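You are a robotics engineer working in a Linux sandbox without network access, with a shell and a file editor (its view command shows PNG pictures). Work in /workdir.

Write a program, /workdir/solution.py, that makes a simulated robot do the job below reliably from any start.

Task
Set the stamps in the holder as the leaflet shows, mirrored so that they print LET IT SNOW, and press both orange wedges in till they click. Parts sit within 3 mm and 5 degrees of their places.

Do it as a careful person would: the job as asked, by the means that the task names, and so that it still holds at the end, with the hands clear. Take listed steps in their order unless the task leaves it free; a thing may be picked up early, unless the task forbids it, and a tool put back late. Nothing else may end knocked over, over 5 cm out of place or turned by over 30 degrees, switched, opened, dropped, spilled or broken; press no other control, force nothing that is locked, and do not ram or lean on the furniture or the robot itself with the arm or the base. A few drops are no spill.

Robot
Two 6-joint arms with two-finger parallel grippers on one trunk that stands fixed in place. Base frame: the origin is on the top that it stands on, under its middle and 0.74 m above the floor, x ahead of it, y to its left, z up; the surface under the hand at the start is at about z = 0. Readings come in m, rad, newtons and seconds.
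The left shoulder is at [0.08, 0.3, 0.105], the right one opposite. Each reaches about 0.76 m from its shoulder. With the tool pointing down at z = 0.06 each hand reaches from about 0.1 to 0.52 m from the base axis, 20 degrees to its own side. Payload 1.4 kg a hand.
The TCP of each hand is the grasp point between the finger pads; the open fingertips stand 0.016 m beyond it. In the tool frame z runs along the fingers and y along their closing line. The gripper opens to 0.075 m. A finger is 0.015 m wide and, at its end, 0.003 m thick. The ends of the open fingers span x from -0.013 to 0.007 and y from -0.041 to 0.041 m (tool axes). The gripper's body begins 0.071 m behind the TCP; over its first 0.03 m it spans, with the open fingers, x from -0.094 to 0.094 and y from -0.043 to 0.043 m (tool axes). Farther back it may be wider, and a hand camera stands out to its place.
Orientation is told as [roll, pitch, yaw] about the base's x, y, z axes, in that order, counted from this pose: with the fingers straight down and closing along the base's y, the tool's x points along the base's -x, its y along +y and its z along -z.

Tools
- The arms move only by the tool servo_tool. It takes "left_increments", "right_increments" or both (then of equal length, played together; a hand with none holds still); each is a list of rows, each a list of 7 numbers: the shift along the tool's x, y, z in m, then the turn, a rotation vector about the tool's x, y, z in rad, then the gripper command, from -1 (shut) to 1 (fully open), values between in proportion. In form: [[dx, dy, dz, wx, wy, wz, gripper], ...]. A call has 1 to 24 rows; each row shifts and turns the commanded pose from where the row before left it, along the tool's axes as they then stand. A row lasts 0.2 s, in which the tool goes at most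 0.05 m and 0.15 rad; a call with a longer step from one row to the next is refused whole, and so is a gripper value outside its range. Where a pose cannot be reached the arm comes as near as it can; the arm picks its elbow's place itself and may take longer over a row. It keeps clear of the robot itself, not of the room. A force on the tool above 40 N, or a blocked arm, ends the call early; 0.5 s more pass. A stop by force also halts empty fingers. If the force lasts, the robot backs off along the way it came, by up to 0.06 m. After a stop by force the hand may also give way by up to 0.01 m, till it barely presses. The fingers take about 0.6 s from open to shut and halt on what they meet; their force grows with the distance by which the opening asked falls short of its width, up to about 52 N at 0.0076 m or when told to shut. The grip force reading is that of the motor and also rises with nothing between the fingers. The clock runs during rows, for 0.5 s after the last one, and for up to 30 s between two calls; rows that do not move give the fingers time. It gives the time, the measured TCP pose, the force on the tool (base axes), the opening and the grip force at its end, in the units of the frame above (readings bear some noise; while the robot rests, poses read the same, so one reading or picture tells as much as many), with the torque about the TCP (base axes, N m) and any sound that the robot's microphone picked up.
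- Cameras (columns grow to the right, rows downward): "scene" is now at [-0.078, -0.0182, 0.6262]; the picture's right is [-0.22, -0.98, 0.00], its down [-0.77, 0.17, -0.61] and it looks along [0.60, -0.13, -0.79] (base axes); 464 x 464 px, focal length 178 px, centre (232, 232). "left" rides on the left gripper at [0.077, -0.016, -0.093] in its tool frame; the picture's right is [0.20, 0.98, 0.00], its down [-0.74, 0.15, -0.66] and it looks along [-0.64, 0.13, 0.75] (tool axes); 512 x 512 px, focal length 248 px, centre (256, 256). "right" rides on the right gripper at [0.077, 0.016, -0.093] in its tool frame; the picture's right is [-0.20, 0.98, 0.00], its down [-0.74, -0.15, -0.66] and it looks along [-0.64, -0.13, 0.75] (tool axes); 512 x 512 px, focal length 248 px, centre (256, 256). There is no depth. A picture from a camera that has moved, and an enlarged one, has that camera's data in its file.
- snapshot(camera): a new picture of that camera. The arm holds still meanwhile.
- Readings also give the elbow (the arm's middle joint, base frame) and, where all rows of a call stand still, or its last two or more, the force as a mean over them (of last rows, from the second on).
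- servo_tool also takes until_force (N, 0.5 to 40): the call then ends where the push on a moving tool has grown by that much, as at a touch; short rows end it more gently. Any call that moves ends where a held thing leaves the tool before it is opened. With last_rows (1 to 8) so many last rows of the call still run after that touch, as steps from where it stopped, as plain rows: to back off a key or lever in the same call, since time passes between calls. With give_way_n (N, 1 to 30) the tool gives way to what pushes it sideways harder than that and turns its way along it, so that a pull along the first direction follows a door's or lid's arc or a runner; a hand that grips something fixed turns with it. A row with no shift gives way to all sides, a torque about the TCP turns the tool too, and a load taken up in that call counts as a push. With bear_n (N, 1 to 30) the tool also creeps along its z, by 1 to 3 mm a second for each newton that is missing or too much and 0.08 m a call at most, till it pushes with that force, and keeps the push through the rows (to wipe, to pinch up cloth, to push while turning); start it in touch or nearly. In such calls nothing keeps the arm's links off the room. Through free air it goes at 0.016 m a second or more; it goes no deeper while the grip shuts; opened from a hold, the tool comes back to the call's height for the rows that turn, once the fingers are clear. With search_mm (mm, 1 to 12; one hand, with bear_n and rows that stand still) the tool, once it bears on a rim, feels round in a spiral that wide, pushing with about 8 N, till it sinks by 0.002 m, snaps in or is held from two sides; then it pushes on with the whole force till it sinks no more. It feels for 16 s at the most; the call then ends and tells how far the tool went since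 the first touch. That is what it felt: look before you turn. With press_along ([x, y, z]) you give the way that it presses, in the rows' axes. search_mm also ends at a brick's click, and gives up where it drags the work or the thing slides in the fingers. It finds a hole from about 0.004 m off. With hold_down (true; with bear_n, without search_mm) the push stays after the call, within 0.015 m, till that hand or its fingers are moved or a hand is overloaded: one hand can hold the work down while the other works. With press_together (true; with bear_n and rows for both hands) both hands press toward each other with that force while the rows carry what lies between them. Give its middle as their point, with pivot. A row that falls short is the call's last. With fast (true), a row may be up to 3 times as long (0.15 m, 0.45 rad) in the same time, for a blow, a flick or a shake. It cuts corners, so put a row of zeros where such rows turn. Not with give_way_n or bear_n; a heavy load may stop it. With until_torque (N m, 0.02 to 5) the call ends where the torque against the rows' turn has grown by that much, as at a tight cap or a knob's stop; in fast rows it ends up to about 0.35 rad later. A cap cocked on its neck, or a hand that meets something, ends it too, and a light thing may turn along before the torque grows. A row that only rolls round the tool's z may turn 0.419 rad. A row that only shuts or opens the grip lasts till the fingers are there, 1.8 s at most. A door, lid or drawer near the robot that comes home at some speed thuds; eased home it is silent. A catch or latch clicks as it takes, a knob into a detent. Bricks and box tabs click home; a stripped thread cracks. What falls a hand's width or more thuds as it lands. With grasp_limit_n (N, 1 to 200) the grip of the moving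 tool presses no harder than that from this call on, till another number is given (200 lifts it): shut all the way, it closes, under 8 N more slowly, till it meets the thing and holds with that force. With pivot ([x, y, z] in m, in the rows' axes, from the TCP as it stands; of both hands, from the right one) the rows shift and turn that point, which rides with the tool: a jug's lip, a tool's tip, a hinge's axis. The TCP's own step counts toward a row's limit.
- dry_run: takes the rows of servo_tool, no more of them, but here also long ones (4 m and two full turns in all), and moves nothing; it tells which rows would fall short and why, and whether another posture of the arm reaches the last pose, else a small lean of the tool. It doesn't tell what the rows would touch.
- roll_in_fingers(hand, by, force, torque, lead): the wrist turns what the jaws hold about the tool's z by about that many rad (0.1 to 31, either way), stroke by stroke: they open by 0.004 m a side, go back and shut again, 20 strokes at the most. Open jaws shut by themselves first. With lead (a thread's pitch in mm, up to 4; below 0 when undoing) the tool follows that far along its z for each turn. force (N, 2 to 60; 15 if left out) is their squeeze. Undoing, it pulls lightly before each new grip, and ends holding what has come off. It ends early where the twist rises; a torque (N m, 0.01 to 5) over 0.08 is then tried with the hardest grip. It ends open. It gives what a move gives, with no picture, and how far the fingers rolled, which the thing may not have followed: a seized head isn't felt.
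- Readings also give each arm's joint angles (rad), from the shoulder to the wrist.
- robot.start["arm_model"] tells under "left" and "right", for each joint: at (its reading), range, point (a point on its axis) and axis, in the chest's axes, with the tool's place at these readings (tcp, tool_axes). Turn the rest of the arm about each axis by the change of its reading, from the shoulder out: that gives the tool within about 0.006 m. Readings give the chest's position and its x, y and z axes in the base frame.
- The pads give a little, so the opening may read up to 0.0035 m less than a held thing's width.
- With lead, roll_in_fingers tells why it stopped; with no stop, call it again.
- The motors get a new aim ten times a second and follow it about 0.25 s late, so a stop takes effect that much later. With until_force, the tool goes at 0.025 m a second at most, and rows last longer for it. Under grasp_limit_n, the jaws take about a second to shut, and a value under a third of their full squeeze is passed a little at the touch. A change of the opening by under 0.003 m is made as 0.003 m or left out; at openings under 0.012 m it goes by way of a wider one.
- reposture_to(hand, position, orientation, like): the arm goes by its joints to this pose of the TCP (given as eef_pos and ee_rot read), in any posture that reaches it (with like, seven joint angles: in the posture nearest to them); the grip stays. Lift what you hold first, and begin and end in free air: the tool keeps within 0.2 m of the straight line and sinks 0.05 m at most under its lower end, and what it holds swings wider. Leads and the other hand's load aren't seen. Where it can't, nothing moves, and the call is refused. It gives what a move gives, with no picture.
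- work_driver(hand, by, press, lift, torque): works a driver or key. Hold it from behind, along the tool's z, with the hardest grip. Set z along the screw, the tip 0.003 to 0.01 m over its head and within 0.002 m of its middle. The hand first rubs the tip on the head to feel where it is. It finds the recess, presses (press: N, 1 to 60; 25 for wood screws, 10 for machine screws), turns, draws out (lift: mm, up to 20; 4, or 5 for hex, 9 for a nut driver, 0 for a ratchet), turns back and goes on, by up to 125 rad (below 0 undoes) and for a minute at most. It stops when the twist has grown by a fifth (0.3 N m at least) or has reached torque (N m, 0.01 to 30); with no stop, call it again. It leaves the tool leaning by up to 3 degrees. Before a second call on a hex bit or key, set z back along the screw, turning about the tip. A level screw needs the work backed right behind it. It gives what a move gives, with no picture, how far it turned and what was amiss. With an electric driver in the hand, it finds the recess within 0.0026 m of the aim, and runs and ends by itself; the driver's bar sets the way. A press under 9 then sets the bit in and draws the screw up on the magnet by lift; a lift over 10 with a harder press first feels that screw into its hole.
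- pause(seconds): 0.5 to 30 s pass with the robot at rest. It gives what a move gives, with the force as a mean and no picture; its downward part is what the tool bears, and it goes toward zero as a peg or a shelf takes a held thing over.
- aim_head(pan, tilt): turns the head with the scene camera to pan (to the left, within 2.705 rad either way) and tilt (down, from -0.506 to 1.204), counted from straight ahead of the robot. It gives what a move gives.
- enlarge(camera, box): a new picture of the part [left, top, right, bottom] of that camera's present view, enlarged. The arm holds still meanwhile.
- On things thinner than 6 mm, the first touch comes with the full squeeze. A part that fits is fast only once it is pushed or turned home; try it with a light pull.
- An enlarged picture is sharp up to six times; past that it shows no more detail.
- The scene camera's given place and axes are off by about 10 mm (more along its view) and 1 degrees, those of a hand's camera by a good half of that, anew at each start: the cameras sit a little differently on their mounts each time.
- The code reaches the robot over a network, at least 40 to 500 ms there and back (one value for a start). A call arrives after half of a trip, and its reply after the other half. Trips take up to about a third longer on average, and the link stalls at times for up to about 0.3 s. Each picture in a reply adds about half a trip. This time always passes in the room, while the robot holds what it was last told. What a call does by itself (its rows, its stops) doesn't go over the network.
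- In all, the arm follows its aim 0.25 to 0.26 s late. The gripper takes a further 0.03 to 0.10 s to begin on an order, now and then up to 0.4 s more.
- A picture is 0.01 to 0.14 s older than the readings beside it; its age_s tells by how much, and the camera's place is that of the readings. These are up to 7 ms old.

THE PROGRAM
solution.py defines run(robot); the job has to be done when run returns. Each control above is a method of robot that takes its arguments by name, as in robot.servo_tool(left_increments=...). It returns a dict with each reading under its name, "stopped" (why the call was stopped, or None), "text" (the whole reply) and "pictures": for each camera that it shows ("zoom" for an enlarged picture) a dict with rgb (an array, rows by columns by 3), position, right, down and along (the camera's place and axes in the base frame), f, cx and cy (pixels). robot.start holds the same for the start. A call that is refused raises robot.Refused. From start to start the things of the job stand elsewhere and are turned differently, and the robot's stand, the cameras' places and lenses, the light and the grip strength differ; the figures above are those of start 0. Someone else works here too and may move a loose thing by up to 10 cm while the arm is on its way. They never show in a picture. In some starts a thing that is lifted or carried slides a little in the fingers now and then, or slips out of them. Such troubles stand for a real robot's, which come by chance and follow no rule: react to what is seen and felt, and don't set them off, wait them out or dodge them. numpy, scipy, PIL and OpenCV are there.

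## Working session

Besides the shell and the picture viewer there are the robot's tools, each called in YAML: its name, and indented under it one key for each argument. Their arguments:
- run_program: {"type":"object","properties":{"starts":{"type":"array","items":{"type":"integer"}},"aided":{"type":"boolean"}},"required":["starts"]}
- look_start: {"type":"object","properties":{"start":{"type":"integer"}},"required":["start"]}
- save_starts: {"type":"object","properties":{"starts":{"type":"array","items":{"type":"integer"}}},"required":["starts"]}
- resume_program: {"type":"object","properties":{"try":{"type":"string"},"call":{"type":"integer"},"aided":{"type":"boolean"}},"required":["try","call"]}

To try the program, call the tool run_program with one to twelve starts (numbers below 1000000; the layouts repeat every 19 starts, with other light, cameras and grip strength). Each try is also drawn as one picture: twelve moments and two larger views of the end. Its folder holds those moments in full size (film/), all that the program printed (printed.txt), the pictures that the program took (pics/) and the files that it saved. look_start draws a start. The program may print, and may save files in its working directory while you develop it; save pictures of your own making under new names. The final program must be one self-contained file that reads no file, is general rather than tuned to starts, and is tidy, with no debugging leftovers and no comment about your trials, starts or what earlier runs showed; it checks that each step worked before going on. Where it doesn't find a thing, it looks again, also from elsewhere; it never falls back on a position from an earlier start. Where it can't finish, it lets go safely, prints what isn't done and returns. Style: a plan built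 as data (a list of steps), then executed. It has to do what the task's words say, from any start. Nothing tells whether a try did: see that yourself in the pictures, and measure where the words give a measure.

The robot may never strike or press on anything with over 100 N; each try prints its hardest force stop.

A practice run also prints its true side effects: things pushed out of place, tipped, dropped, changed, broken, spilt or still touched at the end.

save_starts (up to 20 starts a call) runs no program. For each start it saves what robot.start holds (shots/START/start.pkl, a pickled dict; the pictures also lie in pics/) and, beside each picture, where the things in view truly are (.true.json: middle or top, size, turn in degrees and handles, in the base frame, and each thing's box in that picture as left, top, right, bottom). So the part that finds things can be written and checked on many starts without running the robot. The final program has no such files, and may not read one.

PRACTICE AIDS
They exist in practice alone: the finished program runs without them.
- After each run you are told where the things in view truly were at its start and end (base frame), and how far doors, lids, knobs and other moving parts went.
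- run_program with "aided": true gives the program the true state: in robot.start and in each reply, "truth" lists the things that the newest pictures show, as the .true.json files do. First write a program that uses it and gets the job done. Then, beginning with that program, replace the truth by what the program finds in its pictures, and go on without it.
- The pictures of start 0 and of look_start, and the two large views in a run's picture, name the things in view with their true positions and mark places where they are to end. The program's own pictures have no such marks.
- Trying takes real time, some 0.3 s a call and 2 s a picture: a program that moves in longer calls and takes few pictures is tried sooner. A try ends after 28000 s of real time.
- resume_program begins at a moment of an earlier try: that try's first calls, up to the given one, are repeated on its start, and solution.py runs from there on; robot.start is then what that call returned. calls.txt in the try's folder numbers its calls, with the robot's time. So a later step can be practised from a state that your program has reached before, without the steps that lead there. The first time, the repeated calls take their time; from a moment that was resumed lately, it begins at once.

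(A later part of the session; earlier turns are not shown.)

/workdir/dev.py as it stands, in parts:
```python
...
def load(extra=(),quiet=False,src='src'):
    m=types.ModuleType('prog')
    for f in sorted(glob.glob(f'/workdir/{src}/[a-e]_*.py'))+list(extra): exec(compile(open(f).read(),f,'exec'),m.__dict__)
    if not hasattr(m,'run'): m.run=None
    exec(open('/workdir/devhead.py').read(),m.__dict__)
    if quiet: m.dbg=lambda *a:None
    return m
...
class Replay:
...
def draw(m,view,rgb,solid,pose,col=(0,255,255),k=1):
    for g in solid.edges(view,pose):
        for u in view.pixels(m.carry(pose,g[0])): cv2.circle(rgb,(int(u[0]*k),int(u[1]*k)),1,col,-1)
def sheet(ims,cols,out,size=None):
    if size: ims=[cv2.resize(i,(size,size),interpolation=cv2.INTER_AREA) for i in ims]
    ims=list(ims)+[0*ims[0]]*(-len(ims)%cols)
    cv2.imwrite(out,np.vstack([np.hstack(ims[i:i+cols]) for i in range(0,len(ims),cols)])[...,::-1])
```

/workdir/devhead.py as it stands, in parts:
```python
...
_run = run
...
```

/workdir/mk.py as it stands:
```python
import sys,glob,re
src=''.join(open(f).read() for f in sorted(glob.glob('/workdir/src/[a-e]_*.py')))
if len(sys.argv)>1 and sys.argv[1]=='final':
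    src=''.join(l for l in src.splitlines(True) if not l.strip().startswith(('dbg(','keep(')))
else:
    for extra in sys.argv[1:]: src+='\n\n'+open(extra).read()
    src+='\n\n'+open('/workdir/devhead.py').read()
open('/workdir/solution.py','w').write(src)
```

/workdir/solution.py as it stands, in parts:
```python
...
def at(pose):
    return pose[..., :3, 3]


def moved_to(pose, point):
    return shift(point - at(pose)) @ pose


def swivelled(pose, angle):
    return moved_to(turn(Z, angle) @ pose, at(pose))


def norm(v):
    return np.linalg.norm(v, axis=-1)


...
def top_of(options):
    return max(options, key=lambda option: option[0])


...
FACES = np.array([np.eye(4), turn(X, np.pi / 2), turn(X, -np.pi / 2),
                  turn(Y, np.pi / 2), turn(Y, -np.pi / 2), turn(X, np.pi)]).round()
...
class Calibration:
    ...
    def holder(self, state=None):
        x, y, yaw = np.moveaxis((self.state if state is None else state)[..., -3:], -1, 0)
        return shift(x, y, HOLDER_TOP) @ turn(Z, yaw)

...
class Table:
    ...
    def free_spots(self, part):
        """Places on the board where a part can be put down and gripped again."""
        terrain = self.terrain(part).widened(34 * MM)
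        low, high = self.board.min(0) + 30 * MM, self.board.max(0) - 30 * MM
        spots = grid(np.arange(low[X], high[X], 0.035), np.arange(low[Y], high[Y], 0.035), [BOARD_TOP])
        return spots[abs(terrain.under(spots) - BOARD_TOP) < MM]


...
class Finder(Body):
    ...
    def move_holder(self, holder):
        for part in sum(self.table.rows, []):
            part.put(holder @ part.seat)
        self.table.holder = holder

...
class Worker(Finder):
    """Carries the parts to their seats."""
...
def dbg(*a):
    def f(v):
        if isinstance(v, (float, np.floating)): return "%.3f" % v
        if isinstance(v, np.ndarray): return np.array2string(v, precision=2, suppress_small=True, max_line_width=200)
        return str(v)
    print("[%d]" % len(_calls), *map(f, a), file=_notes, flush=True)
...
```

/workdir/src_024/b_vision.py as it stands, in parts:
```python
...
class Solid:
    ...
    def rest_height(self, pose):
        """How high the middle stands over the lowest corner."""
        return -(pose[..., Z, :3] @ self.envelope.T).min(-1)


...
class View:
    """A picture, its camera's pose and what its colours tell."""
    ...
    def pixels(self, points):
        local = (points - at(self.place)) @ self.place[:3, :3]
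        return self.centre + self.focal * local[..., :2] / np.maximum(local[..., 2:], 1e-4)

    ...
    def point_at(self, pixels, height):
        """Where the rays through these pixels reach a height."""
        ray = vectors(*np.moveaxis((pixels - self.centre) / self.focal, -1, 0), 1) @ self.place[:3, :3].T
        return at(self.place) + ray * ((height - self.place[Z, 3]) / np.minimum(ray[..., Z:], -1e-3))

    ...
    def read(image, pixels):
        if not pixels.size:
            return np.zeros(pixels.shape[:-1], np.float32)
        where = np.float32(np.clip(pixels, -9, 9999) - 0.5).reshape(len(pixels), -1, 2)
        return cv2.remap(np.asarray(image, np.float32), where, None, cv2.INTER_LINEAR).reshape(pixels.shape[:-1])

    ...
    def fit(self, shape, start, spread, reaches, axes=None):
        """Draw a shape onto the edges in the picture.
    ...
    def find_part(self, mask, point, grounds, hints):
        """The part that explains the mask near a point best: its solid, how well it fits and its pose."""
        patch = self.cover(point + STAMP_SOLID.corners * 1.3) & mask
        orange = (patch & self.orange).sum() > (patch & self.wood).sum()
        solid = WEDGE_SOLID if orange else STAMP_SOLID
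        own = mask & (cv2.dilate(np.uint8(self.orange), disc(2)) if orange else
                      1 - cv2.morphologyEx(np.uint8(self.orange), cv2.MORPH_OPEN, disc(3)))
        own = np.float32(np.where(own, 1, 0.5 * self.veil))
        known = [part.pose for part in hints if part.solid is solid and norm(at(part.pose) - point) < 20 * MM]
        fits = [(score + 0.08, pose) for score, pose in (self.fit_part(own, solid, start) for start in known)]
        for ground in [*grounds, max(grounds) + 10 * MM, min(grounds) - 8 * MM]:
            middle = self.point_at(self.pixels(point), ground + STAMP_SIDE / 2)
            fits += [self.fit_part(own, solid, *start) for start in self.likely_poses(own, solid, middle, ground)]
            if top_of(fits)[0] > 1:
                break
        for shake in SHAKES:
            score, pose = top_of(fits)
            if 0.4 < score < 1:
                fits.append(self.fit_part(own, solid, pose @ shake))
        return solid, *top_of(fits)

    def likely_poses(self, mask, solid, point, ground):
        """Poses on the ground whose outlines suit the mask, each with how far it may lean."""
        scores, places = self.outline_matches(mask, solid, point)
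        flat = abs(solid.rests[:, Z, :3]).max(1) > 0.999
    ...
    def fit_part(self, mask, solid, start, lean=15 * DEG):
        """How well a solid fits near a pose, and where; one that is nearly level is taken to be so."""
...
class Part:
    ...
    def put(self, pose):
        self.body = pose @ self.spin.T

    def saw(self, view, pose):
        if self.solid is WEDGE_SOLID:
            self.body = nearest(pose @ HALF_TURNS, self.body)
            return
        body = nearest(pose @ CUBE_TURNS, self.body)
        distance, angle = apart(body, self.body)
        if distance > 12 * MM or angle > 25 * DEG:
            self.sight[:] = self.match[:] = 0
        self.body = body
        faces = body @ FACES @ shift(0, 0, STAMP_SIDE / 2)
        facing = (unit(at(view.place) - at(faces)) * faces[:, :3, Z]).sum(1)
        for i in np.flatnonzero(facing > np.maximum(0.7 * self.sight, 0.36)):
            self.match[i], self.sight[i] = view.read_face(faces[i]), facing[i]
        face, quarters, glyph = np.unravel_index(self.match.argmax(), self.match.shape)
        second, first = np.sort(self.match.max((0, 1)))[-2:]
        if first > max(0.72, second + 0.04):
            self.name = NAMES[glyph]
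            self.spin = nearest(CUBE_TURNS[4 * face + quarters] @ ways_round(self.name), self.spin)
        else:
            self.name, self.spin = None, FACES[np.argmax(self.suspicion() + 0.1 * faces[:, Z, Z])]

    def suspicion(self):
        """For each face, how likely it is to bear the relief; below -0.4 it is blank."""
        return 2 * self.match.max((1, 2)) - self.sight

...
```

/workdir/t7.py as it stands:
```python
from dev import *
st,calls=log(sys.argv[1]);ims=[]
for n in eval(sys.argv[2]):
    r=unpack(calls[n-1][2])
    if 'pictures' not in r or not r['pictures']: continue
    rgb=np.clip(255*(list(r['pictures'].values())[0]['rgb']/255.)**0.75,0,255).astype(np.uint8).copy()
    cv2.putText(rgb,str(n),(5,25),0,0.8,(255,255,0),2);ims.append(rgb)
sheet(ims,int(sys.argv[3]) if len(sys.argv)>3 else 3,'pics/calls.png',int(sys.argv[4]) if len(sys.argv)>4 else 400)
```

```bash
cd /workdir; python3 - <<'E'
import re
p='src/b_vision.py';s=open(p).read()
s=s.replace("""                fits.append(self.fit_part(own, solid, pose @ shake))
        return solid, *top_of(fits)
""","""                fits.append(self.fit_part(own, solid, pose @ shake))
        score, pose = top_of(fits)
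        if len(grounds) == 1 and norm(at(pose) - at(self.place)) > 0.2:
            pose = moved_to(pose, self.point_at(self.pixels(at(pose)), grounds[0] + solid.rest_height(pose)))
        return solid, score, pose
""")
s=s.replace('''        """The part that explains the mask near a point best: its solid, how well it fits and its pose."""
''','''        """The part that explains the mask near a point best: its solid, how well it fits and its pose.

        From afar, the ground tells its distance better than its size does.
        """
''')
s=s.replace("""            self.name, self.spin = None, FACES[np.argmax(self.suspicion() + 0.1 * faces[:, Z, Z])]
""","""            as_before = FACES[:, :3, Z] @ self.spin[:3, Z]
            self.name, self.spin = None, FACES[np.argmax(self.suspicion() + 0.1 * faces[:, Z, Z] + 0.04 * as_before)]
""")
open(p,'w').write(s)
E
cat > x_move.py <<'E'
_pick, _ins, _state = Worker.pick_up, Worker.insert, {}
def _rng(self):
    return _state.setdefault("rng", np.random.default_rng(int(abs(self.robot.start["pictures"]["scene"]["position"][0]) * 1e6)))
def _moved_part(self, wanted, seat):
    rng, key = _rng(self), tuple((at(seat) * 1e3).round())
    if key not in _state:
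        _state[key] = 1
        if rng.random() < 0.4:
            spots = self.table.free_spots(wanted)
            d = norm(spots[:, :2] - at(wanted.pose)[:2])
            spots = spots[(d > 0.02) & (d < 0.1)]
            if len(spots):
                spot = spots[rng.integers(len(spots))]
                dbg("FAKE part", wanted.name, at(wanted.pose) * 1e3, spot * 1e3)
                wanted.put(moved_to(swivelled(wanted.pose, rng.uniform(-0.5, 0.5)), np.r_[spot[:2], at(wanted.pose)[Z]]))
    return _pick(self, wanted, seat)
def _moved_holder(self, arm, seat):
    rng, key = _rng(self), ("h",) + tuple((at(seat) * 1e3).round())
    if key not in _state:
        _state[key] = 1
        if rng.random() < 0.15:
            a, r = rng.uniform(0, 6.28), rng.uniform(0.01, 0.07)
            by = np.array([r * np.cos(a), r * np.sin(a), rng.uniform(-0.2, 0.2)])
            dbg("FAKE holder", by * 1e3)
            self.calibration.state[-3:] += by
            self.move_holder(self.calibration.holder())
    return _ins(self, arm, seat)
Worker.pick_up, Worker.insert = _moved_part, _moved_holder
E
python3 mk.py x_move.py; rm -rf src_025; cp -r src src_025; python3 -c "import ast;ast.parse(open('solution.py').read())"
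```

```text
(no output)
```

run_program:
  starts: [157,158,160,161]

```text
start 157: the program ran to its end; ended at 1121 s after 594 calls; force stops 0; side effects: none; picture: runs/025_start157/film.png
truly, at the start (base frame, m): letter l stamp middle [0.328, 0.032, 0.021], turned -90.0 degrees; letter t stamp middle [0.401, -0.441, 0.021], turned 98.0 degrees; snowflake peg stamp middle [0.227, 0.089, 0.021], turned 37.0 degrees; letter i stamp middle [0.267, -0.242, 0.021], turned -73.0 degrees; letter t stamp middle [0.437, -0.016, 0.021], turned 71.0 degrees; snowflake peg stamp middle [0.281, 0.106, 0.021], turned 163.0 degrees; letter s stamp middle [0.427, 0.139, 0.021], turned 165.0 degrees; letter n stamp middle [0.348, -0.434, 0.021], turned -78.0 degrees; letter o stamp middle [0.216, 0.16, 0.021], turned 35.0 degrees; letter w stamp middle [0.434, -0.224, 0.021], turned -24.0 degrees; snowflake peg stamp middle [0.176, -0.198, 0.021], turned -49.0 degrees; locking wedge middle [0.477, -0.151, 0.017], turned 85.0 degrees; locking wedge middle [0.357, -0.336, 0.017], turned 33.0 degrees; snowflake t-shirt middle [0.283, 0.379, 0.032], its own corners (two of the hem, then the upper outer ends) [[0.204, 0.375, 0.001], [0.276, 0.383, 0.001], [0.332, 0.281, 0.001], [0.228, 0.456, 0.001]], the middle of its top edge [0.367, 0.356, 0.005], 20% lying open; green project board middle [0.345, -0.12, 0.004], turned -90.0 degrees; stamp holder middle [0.305, -0.12, 0.018], turned -90.0 degrees
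truly, at the end (base frame, m): letter l stamp middle [0.328, -0.19, 0.03], turned -90.0 degrees; letter e stamp middle [0.328, -0.166, 0.03], turned -90.0 degrees; letter t stamp middle [0.328, -0.142, 0.03], turned -90.0 degrees; snowflake peg stamp middle [0.282, -0.19, 0.03], turned 90.0 degrees; letter i stamp middle [0.328, -0.094, 0.03], turned -90.0 degrees; letter t stamp middle [0.328, -0.07, 0.03], turned -90.0 degrees; snowflake peg stamp middle [0.282, -0.07, 0.03], turned 90.0 degrees; letter s stamp middle [0.282, -0.166, 0.03], turned -90.0 degrees; letter n stamp middle [0.282, -0.142, 0.03], turned 90.0 degrees; letter o stamp middle [0.282, -0.118, 0.03], turned 90.0 degrees; letter w stamp middle [0.282, -0.094, 0.03], turned -90.0 degrees; snowflake peg stamp middle [0.328, -0.118, 0.03], turned -90.0 degrees; locking wedge middle [0.328, -0.047, 0.029], turned -90.0 degrees; locking wedge middle [0.282, -0.047, 0.029], turned 91.0 degrees
Done: both rows are set and both wedges have clicked.

start 158: the program ran to its end; ended at 1234 s after 532 calls; force stops 0; side effects: none; picture: runs/025_start158/film.png
truly, at the start (base frame, m): letter l stamp middle [0.447, -0.098, 0.021], turned 9.0 degrees; letter e stamp middle [0.07, -0.496, 0.013], turned 148.0 degrees; letter t stamp middle [0.344, -0.625, 0.021], turned 67.0 degrees; snowflake peg stamp middle [0.193, -0.002, 0.021], turned 100.0 degrees; letter i stamp middle [0.156, -0.382, 0.013], turned -19.0 degrees; letter t stamp middle [0.472, -0.316, 0.021], turned 2.0 degrees; snowflake peg stamp middle [0.215, -0.427, 0.021], turned -55.0 degrees; letter s stamp middle [0.375, -0.039, 0.021], turned 120.0 degrees; letter n stamp middle [0.369, -0.576, 0.021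], turned -65.0 degrees; letter o stamp middle [0.262, -0.091, 0.021], turned -160.0 degrees; letter w stamp middle [0.413, -0.461, 0.021], turned -145.0 degrees; snowflake peg stamp middle [0.148, -0.498, 0.012], turned 113.0 degrees; locking wedge middle [0.354, -0.151, 0.017], turned -107.0 degrees; locking wedge middle [0.432, -0.162, 0.017], turned -7.0 degrees; snowflake t-shirt middle [0.283, 0.179, 0.032], its own corners (two of the hem, then the upper outer ends) [[0.204, 0.175, 0.001], [0.276, 0.183, 0.001], [0.332, 0.081, 0.001], [0.228, 0.256, 0.001]], the middle of its top edge [0.367, 0.156, 0.005], 20% lying open; stamp holder middle [0.305, -0.32, 0.018], turned -90.0 degrees
truly, at the end (base frame, m): letter l stamp middle [0.447, -0.098, 0.021], turned 9.0 degrees; letter e stamp middle [0.07, -0.496, 0.013], turned 148.0 degrees; snowflake peg stamp middle [0.193, -0.002, 0.021], turned 100.0 degrees; letter i stamp middle [0.156, -0.382, 0.013], turned -19.0 degrees; letter t stamp middle [0.472, -0.316, 0.021], turned 2.0 degrees; snowflake peg stamp middle [0.215, -0.427, 0.021], turned -55.0 degrees; letter s stamp middle [0.375, -0.039, 0.021], turned 120.0 degrees; letter n stamp middle [0.369, -0.576, 0.021], turned -65.0 degrees; letter o stamp middle [0.262, -0.091, 0.021], turned -160.0 degrees; letter w stamp middle [0.413, -0.461, 0.021], turned -145.0 degrees; snowflake peg stamp middle [0.148, -0.498, 0.012], turned 113.0 degrees; locking wedge middle [0.354, -0.151, 0.017], turned -107.0 degrees; locking wedge middle [0.432, -0.162, 0.017], turned -7.0 degrees
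Stopped: * cannot be gripped where it lies. Not done: set L in row 1; set E in row 1; set T in row 1; set * in row 1; set I in row 1; set T in row 1; set wedge in row 1; press the wedge of row 1 home; set * in row 2; set S in row 2; set N in row 2; set O in row 2; set W in row 2; set * in row 2; set wedge in row 2; press the wedge of row 2 home; check both rows; withdraw the hands

start 160: the program ran to its end; ended at 976 s after 567 calls; force stops 0; side effects: none; picture: runs/025_start160/film.png
truly, at the start (base frame, m): letter l stamp middle [0.278, -0.018, 0.021], turned -90.0 degrees; letter e stamp middle [0.153, -0.35, 0.021], turned 114.0 degrees; letter t stamp middle [0.273, -0.326, 0.021], turned 153.0 degrees; snowflake peg stamp middle [0.214, 0.005, 0.021], turned 179.0 degrees; letter i stamp middle [0.155, -0.417, 0.021], turned -81.0 degrees; letter t stamp middle [0.297, 0.027, 0.021], turned -84.0 degrees; snowflake peg stamp middle [0.208, 0.081, 0.021], turned -163.0 degrees; letter s stamp middle [0.311, 0.122, 0.021], turned 30.0 degrees; letter n stamp middle [0.34, -0.463, 0.021], turned 67.0 degrees; letter o stamp middle [0.143, 0.102, 0.021], turned -147.0 degrees; letter w stamp middle [0.337, -0.294, 0.021], turned 165.0 degrees; snowflake peg stamp middle [0.223, -0.413, 0.021], turned 73.0 degrees; locking wedge middle [0.365, -0.174, 0.017], turned 136.0 degrees; locking wedge middle [0.388, -0.305, 0.017], turned -28.0 degrees; snowflake t-shirt middle [0.233, 0.329, 0.032], its own corners (two of the hem, then the upper outer ends) [[0.154, 0.325, 0.001], [0.226, 0.333, 0.001], [0.282, 0.231, 0.001], [0.178, 0.406, 0.001]], the middle of its top edge [0.317, 0.306, 0.005], 20% lying open; stamp holder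 middle [0.255, -0.17, 0.018], turned -90.0 degrees
truly, at the end (base frame, m): letter l stamp middle [0.278, -0.24, 0.03], turned -90.0 degrees; letter e stamp middle [0.279, -0.216, 0.03], turned -90.0 degrees; letter t stamp middle [0.278, -0.192, 0.03], turned -90.0 degrees; snowflake peg stamp middle [0.278, -0.168, 0.03], turned 90.0 degrees; letter i stamp middle [0.278, -0.144, 0.03], turned 90.0 degrees; letter t stamp middle [0.278, -0.12, 0.03], turned -90.0 degrees; snowflake peg stamp middle [0.232, -0.12, 0.03], turned -90.0 degrees; letter s stamp middle [0.232, -0.216, 0.03], turned -90.0 degrees; letter n stamp middle [0.232, -0.192, 0.03], turned -90.0 degrees; letter o stamp middle [0.232, -0.168, 0.03], turned -90.0 degrees; letter w stamp middle [0.232, -0.144, 0.03], turned -90.0 degrees; snowflake peg stamp middle [0.233, -0.24, 0.03], turned -90.0 degrees; locking wedge middle [0.278, -0.097, 0.029], turned -90.0 degrees; locking wedge middle [0.232, -0.097, 0.029], turned 91.0 degrees
Done: both rows are set and both wedges have clicked.

start 161: the program ran to its end; ended at 1129 s after 643 calls; force stops 0; side effects: none; picture: runs/025_start161/film.png
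truly, at the start (base frame, m): letter l stamp middle [0.308, 0.108, 0.021], turned 62.0 degrees; letter e stamp middle [0.23, -0.254, 0.021], turned 53.0 degrees; letter t stamp middle [0.307, -0.418, 0.021], turned -174.0 degrees; snowflake peg stamp middle [0.136, 0.057, 0.013], turned -168.0 degrees; letter i stamp middle [0.229, -0.204, 0.021], turned 175.0 degrees; letter t stamp middle [0.461, -0.149, 0.021], turned 73.0 degrees; snowflake peg stamp middle [0.215, 0.169, 0.021], turned -176.0 degrees; letter s stamp middle [0.397, 0.179, 0.021], turned 135.0 degrees; letter n stamp middle [0.451, -0.365, 0.021], turned -180.0 degrees; letter o stamp middle [0.191, 0.051, 0.021], turned 101.0 degrees; letter w stamp middle [0.401, -0.211, 0.021], turned 16.0 degrees; locking wedge middle [0.454, -0.265, 0.017], turned -66.0 degrees; locking wedge middle [0.419, -0.013, 0.017], turned 32.0 degrees; snowflake t-shirt middle [0.283, 0.379, 0.032], its own corners (two of the hem, then the upper outer ends) [[0.204, 0.375, 0.001], [0.276, 0.383, 0.001], [0.332, 0.281, 0.001], [0.228, 0.456, 0.001]], the middle of its top edge [0.367, 0.356, 0.005], 20% lying open; green project board middle [0.345, -0.12, 0.004], turned -90.0 degrees; stamp holder middle [0.305, -0.12, 0.018], turned -90.0 degrees
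truly, at the end (base frame, m): letter l stamp middle [0.328, -0.19, 0.03], turned -90.0 degrees; letter e stamp middle [0.328, -0.166, 0.03], turned -90.0 degrees; letter t stamp middle [0.328, -0.07, 0.03], turned -90.0 degrees; snowflake peg stamp middle [0.328, -0.118, 0.03], turned 90.0 degrees; letter i stamp middle [0.328, -0.094, 0.03], turned -90.0 degrees; letter t stamp middle [0.328, -0.142, 0.03], turned -90.0 degrees; snowflake peg stamp middle [0.282, -0.19, 0.03], turned 90.0 degrees; letter s stamp middle [0.282, -0.166, 0.03], turned -90.0 degrees; letter n stamp middle [0.282, -0.142, 0.03], turned -90.0 degrees; letter o stamp middle [0.282, -0.118, 0.03], turned 90.0 degrees; letter w stamp middle [0.282, -0.094, 0.03], turned -90.0 degrees; snowflake peg stamp middle [0.282, -0.069, 0.03], turned 90.0 degrees; locking wedge middle [0.282, -0.047, 0.029], turned 89.0 degrees; locking wedge middle [0.328, -0.047, 0.029], turned -90.0 degrees
Done: both rows are set and both wedges have clicked.
```

```bash
cd /workdir; for r in runs/025_start1*; do echo == $r; grep "FAKE\|MISHAP\|UNDO\|REFUSED\|gone\|cpu" $r/notes.txt | cut -c1-140 | head -30; done; grep "parts \[\|PICK\|=====\|scene error\|errors" runs/025_start158/notes.txt | cut -c1-900 | head -30
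```

```text
== runs/025_start157
[82] FAKE holder [   6.47  -10.94 -188.94]
[89] MISHAP the holder is not where it was
[127] FAKE holder [ 33.79  -7.14 -55.64]
[132] MISHAP the holder is not where it was
[146] FAKE part T [437.83 -27.02  25.01] [404.52 -53.79   8.  ]
[148]   gone T
[148] MISHAP the part is not where it was
[180] FAKE holder [-28.91  14.26 -71.97]
[185] MISHAP the holder is not where it was
[221] FAKE part T [437.98 -26.53  23.59] [439.52 -53.79   8.  ]
[223]   gone T
[223] MISHAP the part is not where it was
[248] FAKE holder [-34.94  12.3   32.04]
[253] MISHAP the holder is not where it was
[381] FAKE part N [ 335.04 -444.61   23.1 ] [ 264.52 -438.79    8.  ]
[383]   gone N
[383] MISHAP the part is not where it was
[433] FAKE part W [ 432.35 -233.75   20.  ] [ 474.52 -263.79    8.  ]
[435]   gone W
[435] MISHAP the part is not where it was
[473] FAKE part * [284.36 102.12  27.16] [264.52  16.21   8.  ]
[475]   gone *
[475] MISHAP the part is not where it was
[506] FAKE part wedge [ 352.34 -342.46   17.15] [ 404.52 -368.79    8.  ]
[508]   gone wedge
[508] MISHAP the part is not where it was
[536] FAKE holder [-19.12  28.44  92.24]
[542] MISHAP the holder is not where it was
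[594] cpu 140.984
== runs/025_start158
[50]   gone T
[80]   gone W
[84]   gone wedge
[84]   gone wedge
[88]   gone L
[88]   gone wedge
[90]   gone O
[107]   gone W
[109]   gone *
[127]   gone None
[129]   gone E
[129]   gone E
[135]   gone I
[139]   gone T
[157]   gone *
[157] MISHAP the part is not where it was
[162]   gone None
[162]   gone None
[162]   gone T
[162]   gone N
[164]   gone None
[166]   gone None
[168]   gone None
[170]   gone L
[170] MISHAP the part is not where it was
[174]   gone W
[174]   gone W
[186]   gone wedge
[194]   gone *
[194]   gone *
== runs/025_start160
[105] FAKE part T [ 282.47 -326.22   22.2 ] [ 231.94 -334.61    8.  ]
[107]   gone T
[107] MISHAP the part is not where it was
[136] FAKE part * [222.2   10.3   24.91] [196.94 -19.61   8.  ]
[138]   gone *
[138] MISHAP the part is not where it was
[166] FAKE part I [ 161.69 -419.45   23.76] [ 161.94 -439.61    8.  ]
[168]   gone I
[168] MISHAP the part is not where it was
[193] FAKE part T [305.22  34.18  20.  ] [371.94 -19.61   8.  ]
[195]   gone T
[195] MISHAP the part is not where it was
[225] FAKE part wedge [ 374.05 -169.73   17.15] [ 441.94 -194.61    8.  ]
[227]   gone wedge
[227] MISHAP the part is not where it was
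[296] MISHAP the fingers met something
[298] FAKE part * [ 231.96 -414.72   23.38] [ 231.94 -369.61    8.  ]
[300]   gone *
[300] MISHAP the part is not where it was
[367] FAKE part N [ 348.57 -464.61   21.81] [ 406.94 -474.61    8.  ]
[370]   gone N
[370] MISHAP the part is not where it was
[398] FAKE part O [150.77 107.94  26.  ] [161.94  15.39   8.  ]
[400]   gone O
[400] MISHAP the part is not where it was
[429] FAKE part W [ 348.   -290.64   20.  ] [ 266.94 -334.61    8.  ]
[431]   gone W
[431] MISHAP the part is not where it was
[485] FAKE part wedge [ 398.44 -300.34   17.15] [ 406.94 -264.61    8.  ]
[487]   gone wedge
== runs/025_start161
[70] FAKE part L [316.13 107.92  26.12] [315. 134.   8.]
[72]   gone L
[72] MISHAP the part is not where it was
[235] FAKE part T [ 310.65 -418.42   22.44] [ 315. -356.    8.]
[237]   gone T
[237] MISHAP the part is not where it was
[354] FAKE part S [397.14 182.17  19.65] [420.  99.   8.]
[359]   gone S
[359] MISHAP the part is not where it was
[403] FAKE part N [ 455.18 -367.25   21.13] [ 420. -391.    8.]
[405]   gone N
[405] MISHAP the part is not where it was
[451] FAKE part W [ 410.81 -211.73   20.  ] [ 350. -251.    8.]
[453]   gone W
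[453] MISHAP the part is not where it was
[497] FAKE part None [ 158.08 -335.07   16.97] [ 210. -286.    8.]
[501]   gone None
[501] MISHAP the part is not where it was
[519] MISHAP the part needs another grip
[588] FAKE part wedge [ 463.89 -265.     17.15] [ 420. -216.    8.]
[591]   gone wedge
[591] MISHAP the part is not where it was
[643] cpu 155.143
[0] ===== clear the view
[2] ===== find the holder
[4] scene error [ -1.55   4.42 -29.57   0.05   0.14  -0.09]
[5] ===== calibrate the right arm
[25] errors [-0.2  -0.28  0.27  3.1   0.3  -1.44  0.19 -0.05  0.56  0.52 -1.96 35.47 30.98  0.32 -0.09 -0.17] [ 286.54 -366.53   27.  ]
[26] ===== calibrate the left arm
[39] errors [ -4.08   1.64  -0.72  -0.44  -4.07   3.     0.04  -0.02   0.58   0.58 -15.16   7.86  11.7    0.11   0.09   0.74] [ 288.26 -359.58   27.  ]
[41] ===== find the parts
[43] scene error [ 56.43 -10.65 -20.44   0.04  -0.4   -0.95]
[155] parts [('N', [330.0, -594.0, 27.0], 1.0), ('S', [391.0, -45.0, 27.0], 1.0), ('N', [338.0, -613.0, 20.0], 1.0), ('wedge', [372.0, -157.0, 31.0], -0.0), ('wedge', [460.0, -145.0, 17.0], -0.0), ('T', [306.0, -659.0, 20.0], 1.0), ('W', [383.0, -498.0, 20.0], 1.0), ('*', [173.0, -465.0, 20.0], 1.0), ('I', [113.0, -406.0, 26.0], 1.0), ('N', [377.0, -607.0, 34.0], 1.0), (None, [157.0, -535.0, 25.0], 0.0), (None, [104.0, -504.0, 32.0], -0.0), ('W', [437.0, -452.0, 34.0], 1.0), ('*', [238.0, -424.0, 41.0], 1.0), ('I', [178.0, -367.0, 25.0], 1.0), ('O', [264.0, -56.0, 28.0], 1.0), ('*', [181.0, 54.0, 12.0], 1.0)]
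[155] ===== set L in row 1
[155] PICK * right -0.000 [ 239.39 -425.29   58.13] tilt -0.000 skew 0.000
[168] PICK L right -0.000 [  22.41 -559.44   29.5 ] tilt 0.000 skew 0.000
[192] PICK * right 0.750 [ 236.42 -416.32   57.87] tilt -25.000 skew 0.000
[209] PICK None right -0.000 [ 145.   -412.55   54.28] tilt -0.000 skew 0.000
[301] PICK None right 0.000 [ 116.74 -511.35   29.5 ] tilt -0.000 skew 0.000
[438] PICK L right 0.750 [ 415.47 -129.8    44.56] tilt -25.000 skew 0.000
[443] PICK L right 0.750 [451.08 -99.11  59.24] tilt -25.000 skew 0.000
[453] PICK L right 1.192 [ 458.98 -100.93   57.11] tilt 5.000 skew 0.000
[458] PICK L right 1.162 [ 427.73 -126.9    39.32] tilt -0.000 skew 0.000
[470] PICK None right -0.000 [ 482.2  -291.29   55.91] tilt -0.000 skew 0.000
[495] PICK * right 0.855 [ 245.05 -434.53   57.85] tilt 20.000 skew 0.000
[500] PICK L right 1.217 [ 464.59 -103.33   43.36] tilt -10.000 skew 0.000
[505] PICK L right 0.750 [430.23 -59.74  46.2 ] tilt -25.000 skew 0.000
[510] PICK L right 1.398 [ 459.03 -105.97   54.3 ] tilt 25.000 skew 0.000
[515] PICK * right 1.080 [ 241.65 -427.03   59.38] tilt -0.000 skew 0.000
[523] PICK * right 1.084 [ 237.18 -418.37   51.03] tilt -0.000 skew 0.000
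[528] PICK * right 1.221 [ 246.64 -423.56   58.43] tilt 20.000 skew 0.000
[531] PICK * right inf [ 238.51 -411.93   39.43] tilt -0.000 skew 0.000
```

View /workdir/runs/025_start158/film.png

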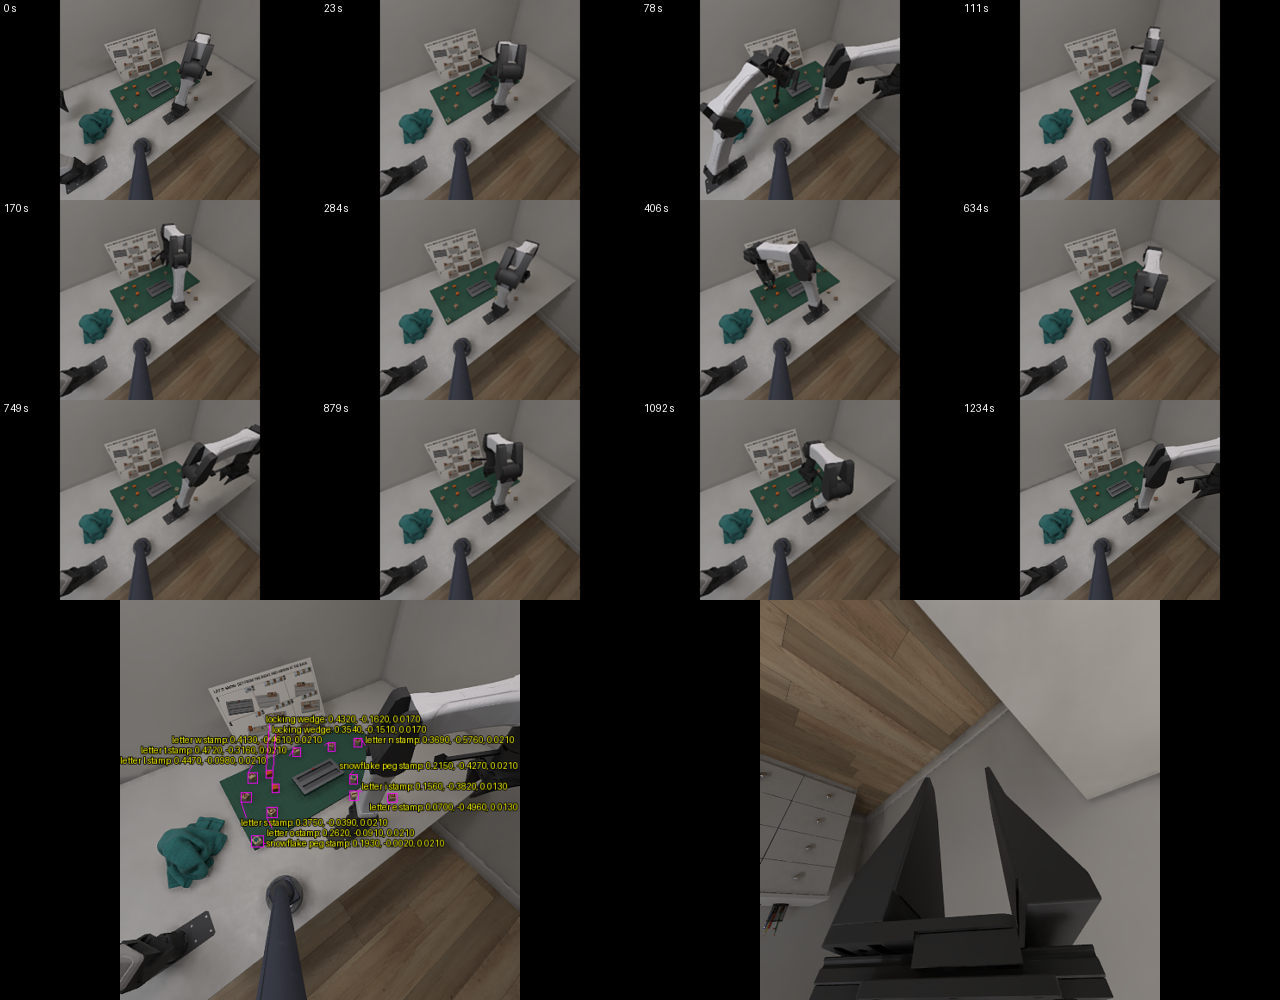

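```bash
cd /workdir; awk -F'[][]' '$2<=41' runs/025_start158/notes.txt | cut -c1-170 | grep -v "  off" | grep -v "  play" ; python3 t7.py 025_start158 "range(3,26)" 4 330
```

```text
[0] ===== clear the view
[2] ===== find the holder
[3] find_holder 1.835
[3] rim share 0.986
[4] find_holder 1.799
[4] rim share 0.994
[4] scene error [ -1.55   4.42 -29.57   0.05   0.14  -0.09]
[5] ===== calibrate the right arm
[7] find_holder 0.960
[7] rim share 0.675
[7] update 6.555 [ 22.48  -3.25  -6.75   4.76 -10.59  -2.27]
[9] find_holder 1.290
[9] rim share 0.991
[9] update 99.244 [ -6.98 -26.21  22.06  -7.04   0.93  -0.21]
[9] update 20.410 [ -6.67 -24.72  19.37  -7.03   0.99  -0.22]
[11] find_holder 0.963
[11] rim share 0.992
[11] update 145.961 [ 2.61 59.2  24.99  1.86 -0.55 -1.34]
[11] update 118.983 [ 2.66 59.32 25.43  1.87 -0.55 -1.34]
[13] find_holder 1.127
[13] rim share 0.975
[13] update 123.647 [-4.65 24.28 22.17 -2.07 -8.28  0.06]
[13] update 123.261 [-4.65 24.28 22.17 -2.07 -8.28  0.06]
[15] find_holder 1.472
[15] rim share 0.977
[15] update 25.901 [-10.95  49.79  19.05   4.99  -3.36   2.38]
[17] find_holder 1.350
[17] rim share 0.975
[17] update 251.392 [ 54.08 -10.53  16.54  -2.09  -5.26  -3.38]
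[17] update 29.728 [ 53.83 -10.72  17.18  -2.04  -5.26  -3.38]
[19] find_holder 1.749
[19] rim share 0.989
[19] update 81.896 [-1.97 30.74 -1.25  0.37  1.53  1.79]
[19] update 1.344 [-3.11 30.09 -1.13  0.37  1.53  1.79]
[21] find_holder 1.552
[21] rim share 0.983
[21] update 298.017 [-46.48 -45.88  10.95  -1.19  -0.26  -1.4 ]
[21] update 56.888 [-46.61 -45.41  11.1   -1.19  -0.27  -1.4 ]
[23] find_holder 0.968
[23] rim share 0.385
[25] find_holder 1.117
[25] rim share 0.863
[25] update 24.165 [-37.23 -56.08  -8.28  -2.74   2.58  -1.25]
[25] errors [-0.2  -0.28  0.27  3.1   0.3  -1.44  0.19 -0.05  0.56  0.52 -1.96 35.47 30.98  0.32 -0.09 -0.17] [ 286.54 -366.53   27.  ]
[26] ===== calibrate the left arm
[29] find_holder 1.520
[29] rim share 0.994
[29] update 33.551 [ 24.27  40.79   5.36 -10.32  20.76  21.52]
[31] find_holder 1.725
[31] rim share 0.989
[31] update 2.043 [ 0.63  0.74  0.96 -1.47  0.12 -0.04]
[33] find_holder 1.689
[33] rim share 0.990
[33] update 0.367 [-0.12  0.22  0.07 -0.65  0.13 -0.19]
[35] find_holder 1.735
[35] rim share 0.986
[35] update 0.704 [-0.63  0.34  0.43 -0.47 -0.05 -0.16]
[37] find_holder 1.738
[37] rim share 0.988
[37] update 1.637 [ 0.94  0.8  -0.08 -0.17  0.68  0.2 ]
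[39] find_holder 1.713
[39] rim share 0.990
[39] update 1.031 [-0.15  0.61 -0.58  0.21  0.7   0.01]
[39] errors [ -4.08   1.64  -0.72  -0.44  -4.07   3.     0.04  -0.02   0.58   0.58 -15.16   7.86  11.7    0.11   0.09   0.74] [ 288.26 -359.58   27.  ]
[41] ===== find the parts
```

View /workdir/pics/calls.png

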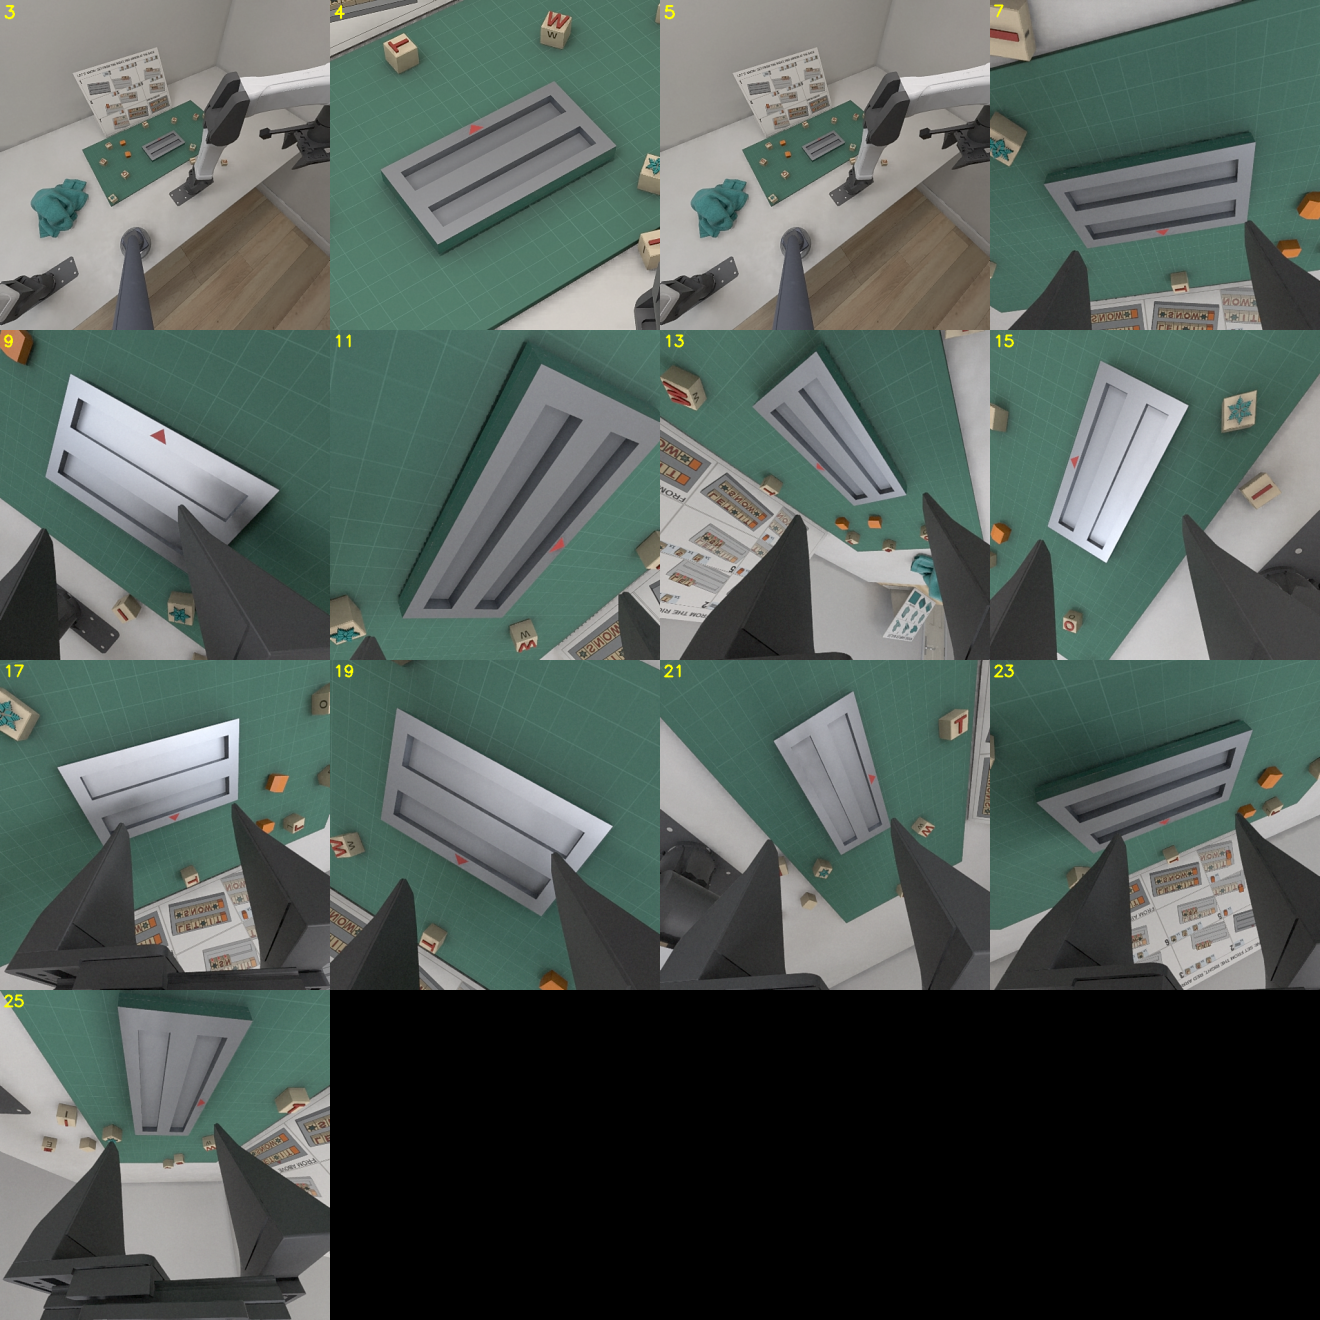

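```bash
cd /workdir; for r in runs/0{19,2}*_start*; do [ -f $r/notes.txt ] && awk -v r=$(basename $r) '/rim share/{s=$4; c=$1} /update/{ if (s<0.93 || $3>22) print r, c, s, $3; s=1}' $r/notes.txt; done | grep -v 025_start158; echo; cat runs/0{19,2}*_start*/notes.txt | grep "rim share" | awk '{printf "%.2f\n",$4}' | sort | uniq -c | tr '\n' ';'
cat > t35.py <<'E'
from dev import *
m=load(quiet=True,src=sys.argv[1],extra=sys.argv[4:])
fh=m.View.find_holder;vi=m.View.__init__;ims=[]
def init(s,p,pl,g): vi(s,p,pl,g); s.rgb=p['rgb']
m.View.__init__=init
def f(v):
    h=fh(v)
    if len(m._calls) in eval(sys.argv[3]):
        rgb=v.rgb.copy();rgb[v.hidden>0]//=3;rgb[v.hidden>0,0]+=90
        if h is not None: draw(m,v,rgb,m.RIM,h)
        ims.append(rgb)
    return h
m.View.find_holder=f
try: m._run(Replay(sys.argv[2],m,max(eval(sys.argv[3]))))
except End: pass
sheet(ims,3,'pics/fit.png',500)
E
python3 t35.py src_025 025_start158 "[7,23,25]"
```

```text
021_start106 [28] 0.992 26.873
021_start110 [11] 0.990 25.123
021_start111 [24] 0.894 4.335
023_start134 [30] 0.985 31.374
024_start153 [29] 0.982 29.721
024_start155 [14] 0.975 22.804
025_start157 [87] 0.988 1722.270
025_start157 [89] 0.982 1788.891
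025_start157 [132] 0.978 686.227
025_start157 [185] 0.985 749.187
025_start157 [253] 0.958 881.703
025_start157 [542] 0.985 957.652

      1 0.39;      1 0.68;      1 0.86;      1 0.89;      2 0.93;     12 0.95;     12 0.96;     31 0.97;    106 0.98;    192 0.99;      5 1.00;
```

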